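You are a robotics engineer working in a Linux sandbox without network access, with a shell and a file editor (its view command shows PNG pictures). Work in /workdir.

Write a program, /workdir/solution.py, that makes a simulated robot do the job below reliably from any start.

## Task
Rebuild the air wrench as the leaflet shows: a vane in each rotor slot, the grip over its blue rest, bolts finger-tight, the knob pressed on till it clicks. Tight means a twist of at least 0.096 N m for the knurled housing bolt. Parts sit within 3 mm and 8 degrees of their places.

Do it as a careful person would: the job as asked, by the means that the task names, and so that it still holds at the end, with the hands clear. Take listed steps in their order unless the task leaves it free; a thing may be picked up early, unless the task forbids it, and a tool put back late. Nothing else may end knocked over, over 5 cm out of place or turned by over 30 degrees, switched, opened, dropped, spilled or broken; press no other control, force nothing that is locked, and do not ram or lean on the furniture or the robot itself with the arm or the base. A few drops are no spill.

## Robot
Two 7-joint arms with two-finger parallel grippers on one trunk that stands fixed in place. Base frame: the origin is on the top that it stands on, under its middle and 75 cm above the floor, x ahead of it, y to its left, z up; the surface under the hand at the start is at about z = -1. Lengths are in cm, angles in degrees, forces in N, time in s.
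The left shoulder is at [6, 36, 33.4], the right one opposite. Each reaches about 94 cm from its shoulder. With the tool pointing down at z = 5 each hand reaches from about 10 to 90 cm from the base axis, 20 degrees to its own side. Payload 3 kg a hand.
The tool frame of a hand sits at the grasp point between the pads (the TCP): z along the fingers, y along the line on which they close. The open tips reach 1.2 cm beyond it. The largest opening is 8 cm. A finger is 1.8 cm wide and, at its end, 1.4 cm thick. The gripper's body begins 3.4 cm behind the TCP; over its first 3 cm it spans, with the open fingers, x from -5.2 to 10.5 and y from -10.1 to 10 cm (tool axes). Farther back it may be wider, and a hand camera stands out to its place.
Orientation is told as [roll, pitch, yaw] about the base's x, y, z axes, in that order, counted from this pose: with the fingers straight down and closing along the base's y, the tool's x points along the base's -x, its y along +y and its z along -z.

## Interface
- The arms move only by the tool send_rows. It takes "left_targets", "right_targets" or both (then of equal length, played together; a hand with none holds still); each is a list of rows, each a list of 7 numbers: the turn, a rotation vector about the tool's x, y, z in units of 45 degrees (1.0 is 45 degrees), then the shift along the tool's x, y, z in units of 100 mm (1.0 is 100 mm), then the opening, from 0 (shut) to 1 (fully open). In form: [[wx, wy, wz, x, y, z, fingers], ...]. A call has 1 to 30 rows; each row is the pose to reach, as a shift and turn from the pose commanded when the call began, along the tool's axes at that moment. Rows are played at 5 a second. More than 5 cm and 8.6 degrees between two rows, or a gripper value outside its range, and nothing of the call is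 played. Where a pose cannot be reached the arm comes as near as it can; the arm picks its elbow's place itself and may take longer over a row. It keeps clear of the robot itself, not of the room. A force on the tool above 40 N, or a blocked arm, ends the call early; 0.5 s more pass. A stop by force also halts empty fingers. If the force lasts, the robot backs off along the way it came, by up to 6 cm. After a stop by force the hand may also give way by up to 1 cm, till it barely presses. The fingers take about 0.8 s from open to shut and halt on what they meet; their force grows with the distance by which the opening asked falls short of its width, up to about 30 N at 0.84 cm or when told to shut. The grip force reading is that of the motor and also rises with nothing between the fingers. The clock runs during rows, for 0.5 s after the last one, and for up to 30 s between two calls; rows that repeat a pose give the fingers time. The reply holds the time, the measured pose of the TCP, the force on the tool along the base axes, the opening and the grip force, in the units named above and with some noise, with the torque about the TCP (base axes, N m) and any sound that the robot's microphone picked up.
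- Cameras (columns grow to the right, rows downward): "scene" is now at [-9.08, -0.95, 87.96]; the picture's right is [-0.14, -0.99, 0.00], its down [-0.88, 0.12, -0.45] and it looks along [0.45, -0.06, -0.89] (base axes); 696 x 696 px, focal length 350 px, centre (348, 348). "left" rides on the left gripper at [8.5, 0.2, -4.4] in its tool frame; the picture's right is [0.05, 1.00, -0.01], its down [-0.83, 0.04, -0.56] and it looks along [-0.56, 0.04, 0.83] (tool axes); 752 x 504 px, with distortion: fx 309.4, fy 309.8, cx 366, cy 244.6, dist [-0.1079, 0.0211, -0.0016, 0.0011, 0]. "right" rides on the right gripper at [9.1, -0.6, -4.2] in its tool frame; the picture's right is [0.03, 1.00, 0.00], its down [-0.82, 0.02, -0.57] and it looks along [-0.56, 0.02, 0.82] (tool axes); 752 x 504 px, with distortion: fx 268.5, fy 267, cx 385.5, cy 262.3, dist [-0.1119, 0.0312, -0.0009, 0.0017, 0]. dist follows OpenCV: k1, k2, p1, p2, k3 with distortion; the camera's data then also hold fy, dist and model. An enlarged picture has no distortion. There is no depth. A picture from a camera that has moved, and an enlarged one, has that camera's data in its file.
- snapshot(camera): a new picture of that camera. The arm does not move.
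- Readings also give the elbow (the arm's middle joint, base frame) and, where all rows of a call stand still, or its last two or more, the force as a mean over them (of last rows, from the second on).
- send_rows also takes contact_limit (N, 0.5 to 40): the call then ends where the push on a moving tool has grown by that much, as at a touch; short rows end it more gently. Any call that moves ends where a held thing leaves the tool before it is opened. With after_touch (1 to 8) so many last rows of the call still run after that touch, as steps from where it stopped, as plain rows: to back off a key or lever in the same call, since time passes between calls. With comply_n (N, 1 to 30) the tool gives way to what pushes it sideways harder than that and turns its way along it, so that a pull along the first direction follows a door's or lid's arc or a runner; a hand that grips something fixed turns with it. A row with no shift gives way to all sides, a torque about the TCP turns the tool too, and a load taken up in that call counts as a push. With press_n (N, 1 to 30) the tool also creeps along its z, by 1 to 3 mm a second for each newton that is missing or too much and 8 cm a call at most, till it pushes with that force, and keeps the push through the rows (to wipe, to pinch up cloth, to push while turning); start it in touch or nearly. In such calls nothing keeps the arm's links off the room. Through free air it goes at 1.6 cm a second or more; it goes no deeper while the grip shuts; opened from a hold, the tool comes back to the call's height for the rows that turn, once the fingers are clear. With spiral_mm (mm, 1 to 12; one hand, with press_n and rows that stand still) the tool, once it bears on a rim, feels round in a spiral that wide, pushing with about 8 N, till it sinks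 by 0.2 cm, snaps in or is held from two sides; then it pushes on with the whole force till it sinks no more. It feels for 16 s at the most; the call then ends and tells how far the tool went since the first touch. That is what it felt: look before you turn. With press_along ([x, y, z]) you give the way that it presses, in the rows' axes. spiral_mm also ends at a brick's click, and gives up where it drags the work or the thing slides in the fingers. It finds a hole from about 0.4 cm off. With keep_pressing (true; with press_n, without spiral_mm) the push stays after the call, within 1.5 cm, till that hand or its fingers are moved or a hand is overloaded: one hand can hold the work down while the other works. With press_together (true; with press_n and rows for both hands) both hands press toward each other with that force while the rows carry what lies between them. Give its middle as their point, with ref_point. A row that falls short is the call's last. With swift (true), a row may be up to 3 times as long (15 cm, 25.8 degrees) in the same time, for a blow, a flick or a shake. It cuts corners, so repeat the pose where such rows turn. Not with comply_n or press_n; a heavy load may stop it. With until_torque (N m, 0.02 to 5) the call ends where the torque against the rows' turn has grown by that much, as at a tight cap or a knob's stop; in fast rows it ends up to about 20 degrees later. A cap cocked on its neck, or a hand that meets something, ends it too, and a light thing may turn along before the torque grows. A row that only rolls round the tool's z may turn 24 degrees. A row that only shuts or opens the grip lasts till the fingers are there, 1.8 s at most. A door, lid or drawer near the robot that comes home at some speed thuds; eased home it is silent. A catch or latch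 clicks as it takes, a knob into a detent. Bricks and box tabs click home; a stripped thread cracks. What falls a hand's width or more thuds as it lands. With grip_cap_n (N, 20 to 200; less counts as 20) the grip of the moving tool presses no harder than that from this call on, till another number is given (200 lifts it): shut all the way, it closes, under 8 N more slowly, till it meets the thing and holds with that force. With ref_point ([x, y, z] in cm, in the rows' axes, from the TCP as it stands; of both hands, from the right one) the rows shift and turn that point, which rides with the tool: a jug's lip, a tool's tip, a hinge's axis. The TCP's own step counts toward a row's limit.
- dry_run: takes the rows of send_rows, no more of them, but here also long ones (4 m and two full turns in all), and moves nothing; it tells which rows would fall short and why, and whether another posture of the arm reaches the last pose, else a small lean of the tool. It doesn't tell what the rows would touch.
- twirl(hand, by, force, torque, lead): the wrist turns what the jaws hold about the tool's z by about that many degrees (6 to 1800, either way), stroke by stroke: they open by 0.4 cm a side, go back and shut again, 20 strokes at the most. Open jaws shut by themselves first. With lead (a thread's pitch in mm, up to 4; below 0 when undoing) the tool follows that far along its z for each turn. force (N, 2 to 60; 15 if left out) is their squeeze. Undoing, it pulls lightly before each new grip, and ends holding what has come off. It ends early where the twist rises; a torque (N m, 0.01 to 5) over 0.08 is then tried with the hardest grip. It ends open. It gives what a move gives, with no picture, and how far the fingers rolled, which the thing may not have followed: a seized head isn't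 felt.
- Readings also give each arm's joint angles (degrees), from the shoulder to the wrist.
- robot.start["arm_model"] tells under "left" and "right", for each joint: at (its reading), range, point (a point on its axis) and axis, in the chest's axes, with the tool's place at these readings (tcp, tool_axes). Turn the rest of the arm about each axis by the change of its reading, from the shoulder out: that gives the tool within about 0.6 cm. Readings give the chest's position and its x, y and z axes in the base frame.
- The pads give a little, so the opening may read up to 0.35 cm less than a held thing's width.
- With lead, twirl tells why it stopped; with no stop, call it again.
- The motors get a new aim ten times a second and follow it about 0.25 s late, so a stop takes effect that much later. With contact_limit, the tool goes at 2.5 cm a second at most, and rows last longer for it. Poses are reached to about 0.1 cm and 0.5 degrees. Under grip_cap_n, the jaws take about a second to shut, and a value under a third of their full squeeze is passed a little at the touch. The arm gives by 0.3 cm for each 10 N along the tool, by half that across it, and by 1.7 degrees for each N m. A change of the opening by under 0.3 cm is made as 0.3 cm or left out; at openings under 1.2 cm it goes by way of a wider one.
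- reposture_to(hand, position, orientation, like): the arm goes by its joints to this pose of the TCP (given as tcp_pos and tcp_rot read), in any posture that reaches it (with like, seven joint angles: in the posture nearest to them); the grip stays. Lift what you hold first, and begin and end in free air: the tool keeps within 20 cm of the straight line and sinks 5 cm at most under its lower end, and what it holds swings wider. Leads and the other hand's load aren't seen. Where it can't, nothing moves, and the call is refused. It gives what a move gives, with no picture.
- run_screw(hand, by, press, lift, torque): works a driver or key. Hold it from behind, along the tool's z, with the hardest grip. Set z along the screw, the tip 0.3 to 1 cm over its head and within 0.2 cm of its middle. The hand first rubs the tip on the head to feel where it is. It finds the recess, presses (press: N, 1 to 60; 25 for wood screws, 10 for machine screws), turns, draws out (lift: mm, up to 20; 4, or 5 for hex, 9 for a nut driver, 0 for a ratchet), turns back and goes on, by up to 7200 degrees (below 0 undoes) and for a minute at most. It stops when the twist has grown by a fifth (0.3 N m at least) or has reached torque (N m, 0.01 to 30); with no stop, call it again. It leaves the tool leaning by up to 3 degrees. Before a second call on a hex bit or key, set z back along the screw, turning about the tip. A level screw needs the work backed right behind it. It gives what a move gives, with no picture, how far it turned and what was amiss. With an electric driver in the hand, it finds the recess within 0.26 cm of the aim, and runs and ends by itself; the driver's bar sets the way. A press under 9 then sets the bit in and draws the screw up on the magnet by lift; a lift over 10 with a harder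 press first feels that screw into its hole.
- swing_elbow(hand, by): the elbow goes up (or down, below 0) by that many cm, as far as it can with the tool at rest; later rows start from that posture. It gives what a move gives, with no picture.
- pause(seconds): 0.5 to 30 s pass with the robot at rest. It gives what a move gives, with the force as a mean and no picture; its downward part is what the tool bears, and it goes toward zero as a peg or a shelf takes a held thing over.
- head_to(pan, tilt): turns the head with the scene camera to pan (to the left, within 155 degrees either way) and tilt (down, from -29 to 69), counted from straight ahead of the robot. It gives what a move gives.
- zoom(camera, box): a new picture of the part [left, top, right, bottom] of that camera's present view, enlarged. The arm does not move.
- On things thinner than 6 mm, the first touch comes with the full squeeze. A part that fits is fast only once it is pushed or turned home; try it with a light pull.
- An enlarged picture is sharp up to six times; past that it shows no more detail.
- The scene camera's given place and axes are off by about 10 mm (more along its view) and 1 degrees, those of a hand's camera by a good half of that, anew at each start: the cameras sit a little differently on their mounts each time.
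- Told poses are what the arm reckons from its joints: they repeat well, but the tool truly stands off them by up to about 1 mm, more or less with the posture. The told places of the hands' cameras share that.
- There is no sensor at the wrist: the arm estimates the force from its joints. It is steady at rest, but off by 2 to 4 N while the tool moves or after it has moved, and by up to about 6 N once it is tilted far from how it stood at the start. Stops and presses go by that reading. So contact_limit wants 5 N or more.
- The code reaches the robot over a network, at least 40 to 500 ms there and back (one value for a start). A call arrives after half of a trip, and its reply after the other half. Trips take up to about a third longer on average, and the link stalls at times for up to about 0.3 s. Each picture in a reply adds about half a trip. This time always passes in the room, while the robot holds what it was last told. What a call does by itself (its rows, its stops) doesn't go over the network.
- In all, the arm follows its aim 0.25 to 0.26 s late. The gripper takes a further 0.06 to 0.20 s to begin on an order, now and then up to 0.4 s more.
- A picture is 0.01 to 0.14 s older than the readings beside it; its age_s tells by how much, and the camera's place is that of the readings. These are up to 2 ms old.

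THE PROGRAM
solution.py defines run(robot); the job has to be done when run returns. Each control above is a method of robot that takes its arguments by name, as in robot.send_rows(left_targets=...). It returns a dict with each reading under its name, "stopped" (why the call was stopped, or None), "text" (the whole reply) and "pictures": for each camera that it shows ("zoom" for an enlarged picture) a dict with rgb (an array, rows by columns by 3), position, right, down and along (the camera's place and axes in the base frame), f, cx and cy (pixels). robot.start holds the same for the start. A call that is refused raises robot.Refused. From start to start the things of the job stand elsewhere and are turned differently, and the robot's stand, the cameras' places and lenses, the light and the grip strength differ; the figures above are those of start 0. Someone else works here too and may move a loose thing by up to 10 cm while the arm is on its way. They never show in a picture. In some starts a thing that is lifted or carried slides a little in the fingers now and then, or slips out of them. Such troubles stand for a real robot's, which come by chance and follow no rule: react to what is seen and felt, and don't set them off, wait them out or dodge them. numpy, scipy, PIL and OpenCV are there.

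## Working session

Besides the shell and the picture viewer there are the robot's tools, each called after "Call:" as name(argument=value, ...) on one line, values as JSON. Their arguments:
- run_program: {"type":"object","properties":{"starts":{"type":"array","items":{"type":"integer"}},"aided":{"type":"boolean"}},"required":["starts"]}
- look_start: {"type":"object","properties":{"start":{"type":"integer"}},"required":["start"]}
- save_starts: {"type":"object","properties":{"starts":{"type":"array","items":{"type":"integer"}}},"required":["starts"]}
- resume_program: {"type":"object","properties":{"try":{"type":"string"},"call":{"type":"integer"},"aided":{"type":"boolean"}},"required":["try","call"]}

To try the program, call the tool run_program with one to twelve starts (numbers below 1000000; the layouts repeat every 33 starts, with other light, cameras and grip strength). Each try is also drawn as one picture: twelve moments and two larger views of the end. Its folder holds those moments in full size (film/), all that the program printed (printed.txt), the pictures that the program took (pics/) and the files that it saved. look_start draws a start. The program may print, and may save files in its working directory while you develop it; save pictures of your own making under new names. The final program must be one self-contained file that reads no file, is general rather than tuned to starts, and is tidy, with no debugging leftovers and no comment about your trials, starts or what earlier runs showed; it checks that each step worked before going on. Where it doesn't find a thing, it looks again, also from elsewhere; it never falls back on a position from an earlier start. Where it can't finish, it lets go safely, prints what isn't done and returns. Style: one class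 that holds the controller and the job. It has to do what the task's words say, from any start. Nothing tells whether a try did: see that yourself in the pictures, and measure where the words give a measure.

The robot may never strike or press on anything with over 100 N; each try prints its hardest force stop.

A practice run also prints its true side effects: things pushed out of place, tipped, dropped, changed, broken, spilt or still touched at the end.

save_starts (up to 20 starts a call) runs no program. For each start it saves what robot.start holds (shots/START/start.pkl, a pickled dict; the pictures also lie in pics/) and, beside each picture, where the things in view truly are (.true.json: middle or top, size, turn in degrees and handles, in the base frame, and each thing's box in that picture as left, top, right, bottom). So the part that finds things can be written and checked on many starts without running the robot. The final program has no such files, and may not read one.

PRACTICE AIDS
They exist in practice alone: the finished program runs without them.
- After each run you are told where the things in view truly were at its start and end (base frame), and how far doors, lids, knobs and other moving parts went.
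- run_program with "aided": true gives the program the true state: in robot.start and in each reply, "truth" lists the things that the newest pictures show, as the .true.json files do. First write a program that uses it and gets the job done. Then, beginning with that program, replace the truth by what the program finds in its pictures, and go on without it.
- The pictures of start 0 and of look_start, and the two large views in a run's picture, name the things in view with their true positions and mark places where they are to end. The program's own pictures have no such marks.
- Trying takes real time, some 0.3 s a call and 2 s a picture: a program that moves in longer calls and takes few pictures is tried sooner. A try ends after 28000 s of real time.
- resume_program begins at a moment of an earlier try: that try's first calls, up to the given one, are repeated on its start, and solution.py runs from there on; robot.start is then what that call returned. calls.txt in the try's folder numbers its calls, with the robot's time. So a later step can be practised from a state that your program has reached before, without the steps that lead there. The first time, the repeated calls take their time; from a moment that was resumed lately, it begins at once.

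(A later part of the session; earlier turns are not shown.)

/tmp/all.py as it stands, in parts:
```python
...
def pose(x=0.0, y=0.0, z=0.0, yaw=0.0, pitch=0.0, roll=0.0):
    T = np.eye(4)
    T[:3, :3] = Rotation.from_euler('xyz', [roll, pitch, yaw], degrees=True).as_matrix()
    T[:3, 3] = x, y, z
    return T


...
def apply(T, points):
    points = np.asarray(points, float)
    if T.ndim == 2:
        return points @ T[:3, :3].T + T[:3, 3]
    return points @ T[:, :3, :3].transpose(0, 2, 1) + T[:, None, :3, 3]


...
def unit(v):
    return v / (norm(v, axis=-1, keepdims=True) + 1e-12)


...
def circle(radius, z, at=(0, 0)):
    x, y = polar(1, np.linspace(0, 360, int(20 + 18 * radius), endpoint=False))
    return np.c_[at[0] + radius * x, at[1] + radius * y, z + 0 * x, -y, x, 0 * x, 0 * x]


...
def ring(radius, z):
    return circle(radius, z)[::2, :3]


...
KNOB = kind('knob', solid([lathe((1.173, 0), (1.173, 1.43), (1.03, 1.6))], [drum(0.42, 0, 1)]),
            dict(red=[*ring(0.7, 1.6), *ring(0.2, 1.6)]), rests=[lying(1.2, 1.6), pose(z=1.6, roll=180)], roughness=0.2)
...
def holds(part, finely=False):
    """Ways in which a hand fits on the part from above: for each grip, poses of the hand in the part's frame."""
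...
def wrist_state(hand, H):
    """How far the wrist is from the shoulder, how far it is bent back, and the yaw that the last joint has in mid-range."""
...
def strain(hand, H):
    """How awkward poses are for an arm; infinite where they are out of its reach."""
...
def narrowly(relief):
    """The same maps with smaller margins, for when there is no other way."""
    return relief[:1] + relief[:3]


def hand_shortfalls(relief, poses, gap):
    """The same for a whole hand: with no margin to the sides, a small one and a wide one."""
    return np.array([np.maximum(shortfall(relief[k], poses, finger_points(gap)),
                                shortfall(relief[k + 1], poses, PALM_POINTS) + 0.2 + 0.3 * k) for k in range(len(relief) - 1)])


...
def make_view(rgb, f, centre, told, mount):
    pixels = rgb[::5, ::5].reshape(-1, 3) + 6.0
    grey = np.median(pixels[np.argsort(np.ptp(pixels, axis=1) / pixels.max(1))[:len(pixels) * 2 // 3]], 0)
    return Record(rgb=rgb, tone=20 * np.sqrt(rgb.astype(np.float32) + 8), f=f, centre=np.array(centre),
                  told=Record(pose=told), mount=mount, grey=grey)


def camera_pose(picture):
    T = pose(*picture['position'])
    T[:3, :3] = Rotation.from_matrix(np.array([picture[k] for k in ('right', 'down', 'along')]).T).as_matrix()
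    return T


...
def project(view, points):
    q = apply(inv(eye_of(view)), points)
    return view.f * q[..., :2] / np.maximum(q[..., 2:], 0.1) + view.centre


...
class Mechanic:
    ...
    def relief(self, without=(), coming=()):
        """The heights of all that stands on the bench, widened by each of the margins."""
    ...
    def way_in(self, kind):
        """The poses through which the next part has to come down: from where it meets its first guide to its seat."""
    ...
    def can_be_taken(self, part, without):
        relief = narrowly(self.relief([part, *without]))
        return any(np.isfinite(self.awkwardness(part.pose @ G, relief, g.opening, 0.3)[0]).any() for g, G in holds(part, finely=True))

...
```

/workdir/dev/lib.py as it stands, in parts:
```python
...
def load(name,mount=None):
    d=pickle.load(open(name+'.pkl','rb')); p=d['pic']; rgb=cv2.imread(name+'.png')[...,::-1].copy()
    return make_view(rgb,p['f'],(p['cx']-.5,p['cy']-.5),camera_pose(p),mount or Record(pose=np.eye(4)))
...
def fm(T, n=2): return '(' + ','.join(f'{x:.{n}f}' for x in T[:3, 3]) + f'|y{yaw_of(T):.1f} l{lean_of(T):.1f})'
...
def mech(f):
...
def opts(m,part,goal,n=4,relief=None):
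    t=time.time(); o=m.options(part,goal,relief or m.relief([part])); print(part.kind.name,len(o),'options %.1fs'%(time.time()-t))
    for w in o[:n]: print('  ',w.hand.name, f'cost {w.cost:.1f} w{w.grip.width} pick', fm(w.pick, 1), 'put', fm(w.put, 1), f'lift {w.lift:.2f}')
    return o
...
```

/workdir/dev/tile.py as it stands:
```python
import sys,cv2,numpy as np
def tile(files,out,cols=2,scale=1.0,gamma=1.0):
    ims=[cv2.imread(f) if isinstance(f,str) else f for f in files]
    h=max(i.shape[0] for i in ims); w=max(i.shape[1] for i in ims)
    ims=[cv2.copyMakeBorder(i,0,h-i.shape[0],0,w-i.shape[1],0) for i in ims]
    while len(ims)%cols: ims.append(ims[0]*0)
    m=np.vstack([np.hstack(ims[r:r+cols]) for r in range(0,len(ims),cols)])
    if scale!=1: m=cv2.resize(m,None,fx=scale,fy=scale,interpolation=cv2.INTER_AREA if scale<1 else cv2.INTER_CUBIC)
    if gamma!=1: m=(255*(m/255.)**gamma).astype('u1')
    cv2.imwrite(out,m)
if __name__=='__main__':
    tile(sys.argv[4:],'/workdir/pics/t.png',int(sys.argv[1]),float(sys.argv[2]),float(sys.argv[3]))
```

```bash
cd /workdir/dev; export OMP_NUM_THREADS=1; ./seg 038_start14 755 812 230 | grep -v find_parts; awk -F'[][ ]' '$2>=1833' ../runs/038_start17/log.txt | grep " dry " | cut -c1-230 | sed -n '1p;2p;10p;30p'; ./seg 038_start19 1835 1915 200 | grep -v find_parts; python3 - <<'EOF'
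import cv2
im=cv2.imread('/workdir/runs/038_start17/o1747_find.jpg'); print(im.shape); cv2.imwrite('/workdir/pics/t.png',cv2.resize(im,None,fx=.6,fy=.6,interpolation=cv2.INTER_AREA))
EOF
```

```text
[761 963s]   push 6N left 0.00: 4.15/0 2.40/2 xy [ 1.29 -0.69] F [-1.  1.  2.]
[761 963s] let go at (1.29,-0.69,2.40|y152.7 l0.2) F [-0.7, 1.0, -0.5]
[766 966s] SEATED vane (-0.00,0.00,0.00|0.0,0.0,0.0) in nose (1.31,-0.66,0.50|y-27.6 l0.0) sup 0.41
[766 966s] ===== rear plate 11 wall 1209
[768 966s] plan rear plate (64.07,-26.66,-0.56|y62.8 l0.1) right cost 1.8 w3.7 pick (64.3,-26.8,1.6|y-22.2 l0.1) put (37.2,-7.2,12.6|y-178.1 l0.0) lift 0.00
[772 978s] close True (63.93,-26.62,-0.60|y63.0 l0.2) chg (-0.03,0.15,-0.04|0.0,-0.1,0.3) sup 0.80
[773 978s]    send_rows right {} [64.14, -26.76, 4.05] F [-1.5, 0.3, 0.8] gap 4.62 None {'the right forearm leant on something, up to 6 N': ''}
[775 980s] still True (-0.03,0.02,0.00|0.0,0.0,-0.0) sup 0.73
[776 980s]    send_rows right {'contact_limit': 7} [64.23, -26.68, 1.92] F [-1.0, 2.1, 0.8] gap 4.62 stopped in row 7 (right hand): the arm was blocked; the commanded pose is now the measured one {'the right forearm leant on somet
[776 982s] TROUBLE LookupError('the fingers did not get round the rear plate')
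[794 1002s] ===== rear plate 11 wall 1250
[796 1002s] plan rear plate (64.07,-26.66,-0.56|y62.6 l0.1) right cost 1.8 w3.7 pick (64.3,-26.8,1.6|y-22.4 l0.1) put (37.2,-7.2,12.6|y-178.1 l0.0) lift 0.00
[799 1017s] close True (63.90,-26.60,-0.58|y63.0 l0.2) chg (-0.03,0.18,-0.02|0.1,-0.1,0.4) sup 0.75
[802 1019s] still True (-0.03,-0.02,0.00|-0.0,-0.0,-0.0) sup 0.74
[1837 3352s]   dry right right hand would fall short: row 11, 12 (row 11: the arm would meet the robot's body; short by 1.6 cm and 3.0 degrees; no clear posture reaches the last pose from here; it does with the tool turned by
[1838 3352s]   dry right right hand would fall short: row 11, 12 (row 11: the arm would meet the other arm; short by 1.7 cm and 7.0 degrees; no clear posture reaches the last pose from here; it does with the tool turned by [1
[1846 3352s]   dry right right hand would fall short: row 11, 12 (row 11: the arm would meet the robot's body; short by 1.6 cm and 3.0 degrees; no clear posture reaches the last pose from here; it does with the tool turned by
[1866 3352s]   dry right right hand would fall short: row 11, 12 (row 11: the arm would meet the robot's body; short by 1.5 cm and 2.0 degrees; no clear posture reaches the last pose from here; it does with the tool turned by
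[1835 3265s]    send_rows right {'until_torque': 0.16} [32.15, -7.96, 14.47] F [1.1, -2.9, -0.6] gap 1.28 stopped in row 13 (right hand): the torque grew by the amount asked; the commanded pose is now
[1839 3274s] SEATED bolt (-0.00,0.00,0.01|0.1,0.1,0.0) in nose (-1.81,-3.09,-0.79|y85.7 l0.1) sup 0.52
[1839 3274s] ===== knob 18 wall 4440
[1839 3274s] plan knob (38.31,6.82,-0.23|y0.0 l0.1) NONE
[1839 3274s] NOTE drags 343 [[-16.0, 4.1, -6.1], [-16.0, 4.2, -4.5]] ('left', 4, '(-18.51,3.17,-3.23|y105.0 l10.0)', [-7.1, -2.9, 0.0])
[1853 3305s]   push 3N left 0.61: -4.12/-0 -4.30/3 -4.31/5 -4.29/1 xy [-18.44   2.98] F [-3.  1.  6.]
[1857 3317s] TROUBLE LookupError('the knob has been drawn into the open')
[1875 3338s] ===== knob 18 wall 4501
[1877 3338s] plan knob (34.85,13.67,-0.23|y-0.0 l0.1) left cost 1.6 w2.35 pick (34.9,13.7,1.4|y-130.0 l0.1) put (35.4,-9.5,15.6|y-116.5 l0.0) lift 0.41
[1884 3355s] close True (34.79,13.61,-0.28|y-0.1 l0.3) chg (-0.06,-0.06,-0.04|0.3,-0.2,-0.1) sup 0.35
[1887 3357s] still True (-0.01,0.02,-0.00|0.0,-0.0,-0.0) sup 0.36
[1897 3373s] show ok (0.05,0.02,0.04|0.3,0.1,0.0) sup 0.51
[1900 3376s] load ok (-0.00,0.00,0.03|-0.0,0.0,-0.0) sup 0.49
[1905 3383s]   push 4N left 0.03: 9.48/0 8.83/-1 xy [0.02 0.04] F [ 1. -0.  1.]
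[1907 3383s] load ok (-0.00,0.00,0.01|-0.0,0.0,0.0) sup 0.48
[1908 3385s]   push 10N left 0.05: 8.66/-1 xy [0.03 0.05] F [ 2. -0.  1.]
[1908 3385s] let go at (0.03,0.05,8.66|y99.7 l0.2) F [1.6, -0.2, 1.2]
(1140, 2369, 3)
```

View /workdir/pics/t.png

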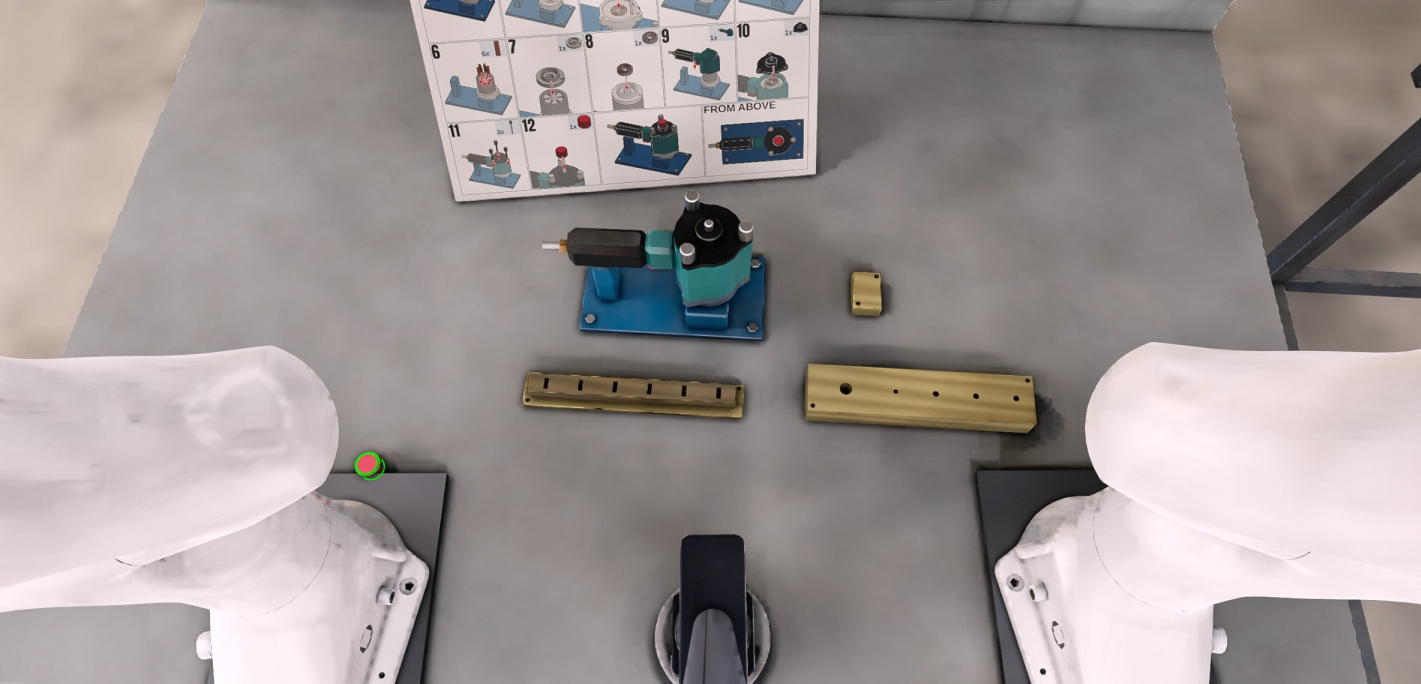

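```bash
cd /workdir/dev; export OMP_NUM_THREADS=1
grep -h "plan cover" ../runs/038_start1/log.txt | cut -c1-200; grep -h "plan rotor" ../runs/038_start19/log.txt | cut -c1-200; grep -c "leant" ../runs/03[1-8]*/log.txt | grep -v ":0"; cat > t36.py <<'EOF'
from lib import *
m=mech('../runs/038_start17/s18_*.pkl'); p=m.spare[0]; rel=narrowly(m.relief([p]))
for g,G in holds(p,True):
    P=p.pose@G; sf=hand_shortfalls(rel,P,g.opening)[0]
    for h in m.hands:
        st=strain(h,P); span,bend,ey=wrist_state(h,P); print(h.name,len(P),'free',(sf<=0).sum(),'finite',np.isfinite(st).sum(),'both',((sf<=0)&np.isfinite(st)).sum(), 'span',span[sf<=0].min().round(),span[sf<=0].max().round())
        ok=np.flatnonzero((sf<=0)&np.isfinite(st)); ok=ok[np.argsort(st[ok])]
        for k in ok[::max(1,len(ok)//6)]: print('   ',fm(P[k],1),P[k,:3,2].round(2),st[k].round(1),span[k].round(),bend[k].round())
opts(m,p,m.way_in(KNOB)[-1]); print(m.can_be_taken(p,[]))
EOF
python3 t36.py; awk -F'[][ ]' '$2>=1833' ../runs/038_start17/log.txt | grep -c "fine"
```

```text
[977 1266s] plan cover (19.09,-42.97,-0.71|y41.1 l0.1) right cost 5.9 w2.6 pick (19.3,-43.2,1.4|y-38.9 l45.0) put (38.0,-4.1,14.1|y63.3 l45.0) lift 0.00
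[401 626s] plan rotor (18.39,-42.06,-0.24|y27.6 l0.4) right cost 10.0 w1.17 pick (18.5,-42.2,7.8|y-27.2 l45.0) put (35.3,-9.3,12.3|y129.3 l45.0) lift 0.00
../runs/038_start14/log.txt:2
0Traceback (most recent call last):
  File "/workdir/dev/t36.py", line 6, in <module>
    st=strain(h,P); span,bend,ey=wrist_state(h,P); print(h.name,len(P),'free',(sf<=0).sum(),'finite',np.isfinite(st).sum(),'both',((sf<=0)&np.isfinite(st)).sum(), 'span',span[sf<=0].min().round(),span[sf<=0].max().round())
                                                                                                                                                                          ~~~~~~~~~~~~~~~^^
    return umr_minimum(a, axis, None, out, keepdims, initial, where)
ValueError: zero-size array to reduction operation minimum which has no identity
```

```bash
cd /workdir/dev; export OMP_NUM_THREADS=1; cat > t37.py <<'EOF'
from lib import *
ims=[]
for i in (0,3,14,7):
    d=pickle.load(open(f'../shots/{i}/start.pkl','rb')); p=d['pictures']['scene']
    rgb=cv2.resize(np.array(p['rgb']),None,fx=2,fy=2,interpolation=cv2.INTER_CUBIC)
    v=make_view(rgb,2*p['f'],(2*p['cx'],2*p['cy']),camera_pose(p),Record(pose=np.eye(4))); im=rgb[...,::-1].copy()
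    A=np.vstack([apply(pose(y=y, roll=90), ring(5.3, 0)[::4]) for y in range(-5, 14, 3)] + [apply(pose(x, 1, pitch=90), ring(6.5, 0)[::4]) for x in range(8, 27, 4)])
    for n,s in (('left',1),('right',-1)):
        H=pose(*d[n+'_tcp_pos'],*d[n+'_tcp_rot'][::-1]); sh=np.array([6,36*s,33.4]); up=H[:3,2]
        fl=H[:3,3]+21*up-sh; out=unit(fl-(fl@up)*up); w=fl-8.8*out; span=norm(w)
        fa=np.arccos(min((span**2+476)/(78.6*span),1))-np.arcsin(w[2]/span); e=np.sin(fa)*np.array([0,0,1])-np.cos(fa)*unit(w*(1,1,0)); a=np.cross(up,out)
        P=sh+w+A@np.array([e,a,np.cross(e,a)])
        for q in project(v,P): cv2.circle(im,tuple(int(c) for c in q),2,(0,200,0),-1)
    ims.append(im[250:950])
cv2.imwrite('../pics/t.png',cv2.resize(np.vstack([np.hstack(ims[:2]),np.hstack(ims[2:])]),None,fx=.6,fy=.6,interpolation=cv2.INTER_AREA))
EOF
python3 t37.py
```

```text
(no output)
```

View /workdir/pics/t.png

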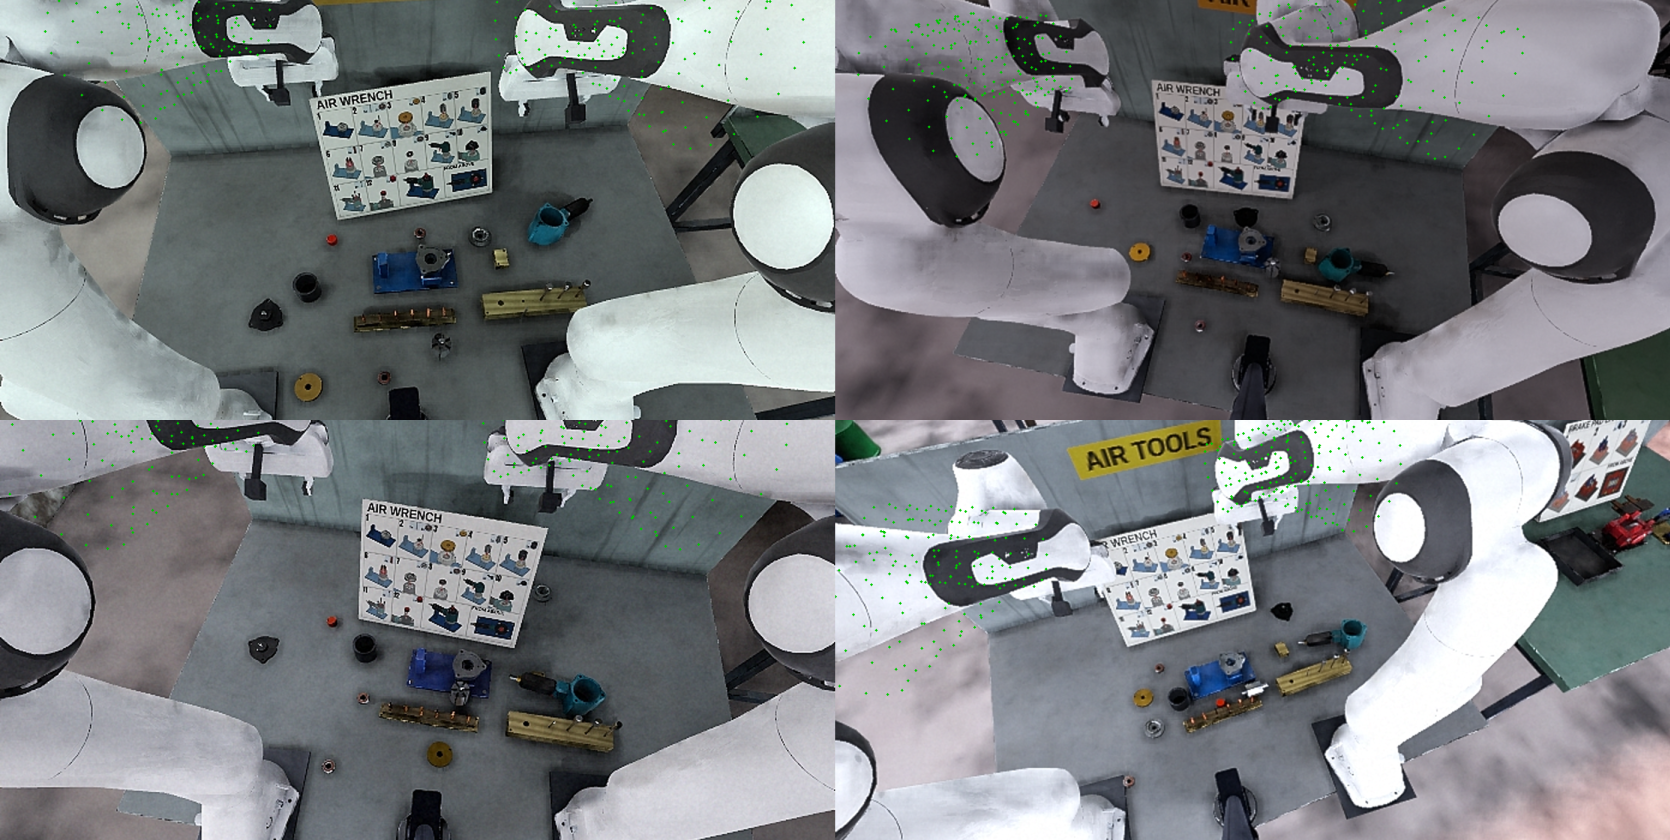

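```bash
cd /workdir/dev; python3 - <<'EOF'
import pickle,numpy as np
d=pickle.load(open('../shots/0/start.pkl','rb'))
for n in ('left','right'):
    m=d['arm_model'][n]; print(n, {k:v for k,v in m.items() if k!='joints'} if isinstance(m,dict) else '')
    for j in (m['joints'] if isinstance(m,dict) else m): print('  ',j)
EOF
ls ../runs/038_start14/film | head -20; grep -E "^(77[2-7])\b" ../runs/038_start14/calls.txt | cut -c1-200
```

```text
left {'at': [14.95, 16.52, 2.94, 104.66, -0.96, 58.82, 18.28], 'range': [[-164.0, 164.0], [-99.0, 99.0], [-164.0, 164.0], [6.0, 174.0], [-164.0, 164.0], [-33.0, 179.0], [-209.0, 119.0]], 'point': [[6.0, 36.0, 0.0], [6.0, 36.0, 0.0], [14.68, 33.68, 30.3], [22.2, 31.24, 27.96], [57.5, 19.73, 15.15], [57.5, 19.73, 15.15], [65.86, 16.96, 4.46]], 'axis': [[0.0, 0.0, -1.0], [0.258, 0.9661, 0.0], [-0.2747, 0.0733, -0.9587], [0.3052, 0.9522, -0.0146], [-0.8126, 0.2684, 0.5173], [0.3134, 0.9496, -0.0003], [-0.0004, 0.0004, 1.0]], 'slides': [False, False, False, False, False, False, False], 'tcp': [65.87, 16.96, -5.54], 'tool_axes': [[-1.0, -0.0002, -0.0004], [-0.0002, 1.0, -0.0004], [0.0004, -0.0004, -1.0]]}
00_0s.png
01_55s.png
02_116s.png
03_208s.png
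04_326s.png
05_499s.png
06_722s.png
07_891s.png
08_1099s.png
09_1427s.png
10_1859s.png
11_2282s.png
772 977.6 s zoom
773 979.8 s send_rows
774 979.9 s dry_run
775 980.0 s zoom
776 982.1 s send_rows
777 983.9 s send_rowsTraceback (most recent call last):
  File "<stdin>", line 5, in <module>
KeyError: 'joints'
```

View /workdir/runs/038_start14/film.png

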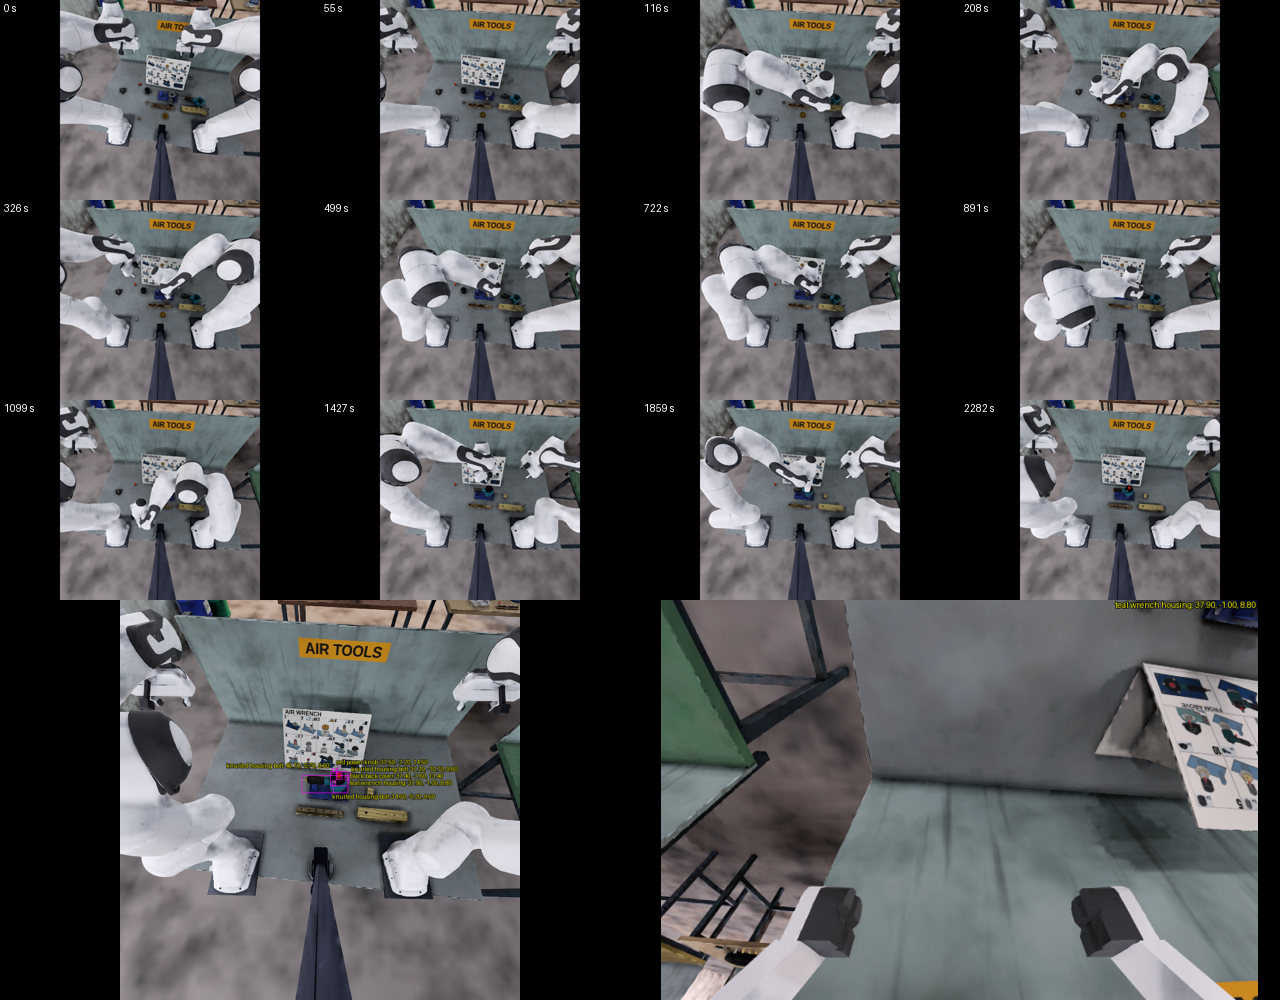

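```bash
cd /workdir/dev; export OMP_NUM_THREADS=1; sed -n 1,95p ../src/a_geometry.py; cat ed.py; ls e17.py 2>/dev/null; diff -rq ../src ../src_038
```

```text
"""Rebuilds the air wrench in the order of its leaflet.

Every part is known by its shape. The shapes are found in the pictures by their edges, picked up
with a grip that suits both the bench and the seat, measured again in the hand by two cameras,
lowered by touch and looked at once more. Lengths are in cm, angles in degrees.
"""
from types import SimpleNamespace as Record

import cv2
import numpy as np
from numpy.linalg import inv, norm
from scipy.ndimage import gaussian_filter1d, maximum_filter1d
from scipy.optimize import least_squares
from scipy.spatial.transform import Rotation


# ---------------------------------------------------------------- poses

def pose(x=0.0, y=0.0, z=0.0, yaw=0.0, pitch=0.0, roll=0.0):
    T = np.eye(4)
    T[:3, :3] = Rotation.from_euler('xyz', [roll, pitch, yaw], degrees=True).as_matrix()
    T[:3, 3] = x, y, z
    return T


def twist(shift, turn):
    T = pose(*shift)
    T[:3, :3] = Rotation.from_rotvec(np.radians(turn)).as_matrix()
    return T


def turn_of(T):
    return np.degrees(Rotation.from_matrix(T[..., :3, :3]).as_rotvec())


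def yaw_of(T):
    return np.degrees(np.arctan2(T[..., 1, 0] - T[..., 0, 1], T[..., 0, 0] + T[..., 1, 1]))


def lean_of(T):
    return np.degrees(np.arccos(np.clip(T[..., 2, 2], -1, 1)))


def wrap(angle, period=360):
    return (angle + period / 2) % period - period / 2


def raised(T, height):
    T = T.copy()
    T[..., 2, 3] += height
    return T


def between(A, B, share):
    step = inv(A) @ B
    return A @ twist(share * step[:3, 3], share * turn_of(step))


def apply(T, points):
    points = np.asarray(points, float)
    if T.ndim == 2:
        return points @ T[:3, :3].T + T[:3, 3]
    return points @ T[:, :3, :3].transpose(0, 2, 1) + T[:, None, :3, 3]


def miss(T, goal, point):
    """How far sideways a point that rides on T is from where it would be at the goal; turns count too."""
    off = T @ inv(goal)
    return max(norm((apply(off, point) - point)[:2]), norm(turn_of(off)) / 14)


def alike(A, B, tolerance=0.35):
    return abs(A - B)[:3, :3].max() < tolerance and norm((A - B)[:3, 3]) < 10


def unit(v):
    return v / (norm(v, axis=-1, keepdims=True) + 1e-12)


def lattice(xs, ys, zs):
    return np.stack(np.meshgrid(xs, ys, zs), -1).reshape(-1, 3)


def polar(radius, angle):
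    return radius * np.cos(np.radians(angle)), radius * np.sin(np.radians(angle))


# ---------------------------------------------------------------- shapes
# A shape tells which points lie in it and lists its edges as rows of point, direction and
# radius. A row with a radius lies on an axis and stands for the outline of the drum around it.

def circle(radius, z, at=(0, 0)):
    x, y = polar(1, np.linspace(0, 360, int(20 + 18 * radius), endpoint=False))
    return np.c_[at[0] + radius * x, at[1] + radius * y, z + 0 * x, -y, x, 0 * x, 0 * x]

def sub(p,*pairs):
    p='/workdir/'+{'a':'src/a_geometry.py','b':'src/b_parts.py','c':'src/c_vision.py','d':'src/d_robot.py','e':'src/e_job.py','h':'dev/hooks.py'}[p]
    s=open(p).read()
    for a,b in zip(pairs[::2],pairs[1::2]):
        if isinstance(a,tuple):
            assert s.count(a[0])==1,(a,s.count(a[0])); i=s.index(a[0]); j=s.index(a[1],i) if a[1] else len(s); s=s[:i]+(b[:-len(a[1])] if a[1] and b.endswith(a[1]) else b)+s[j:]
        else:
            assert s.count(a)==1,(a,s.count(a)); s=s.replace(a,b)
    open(p,'w').write(s)
```

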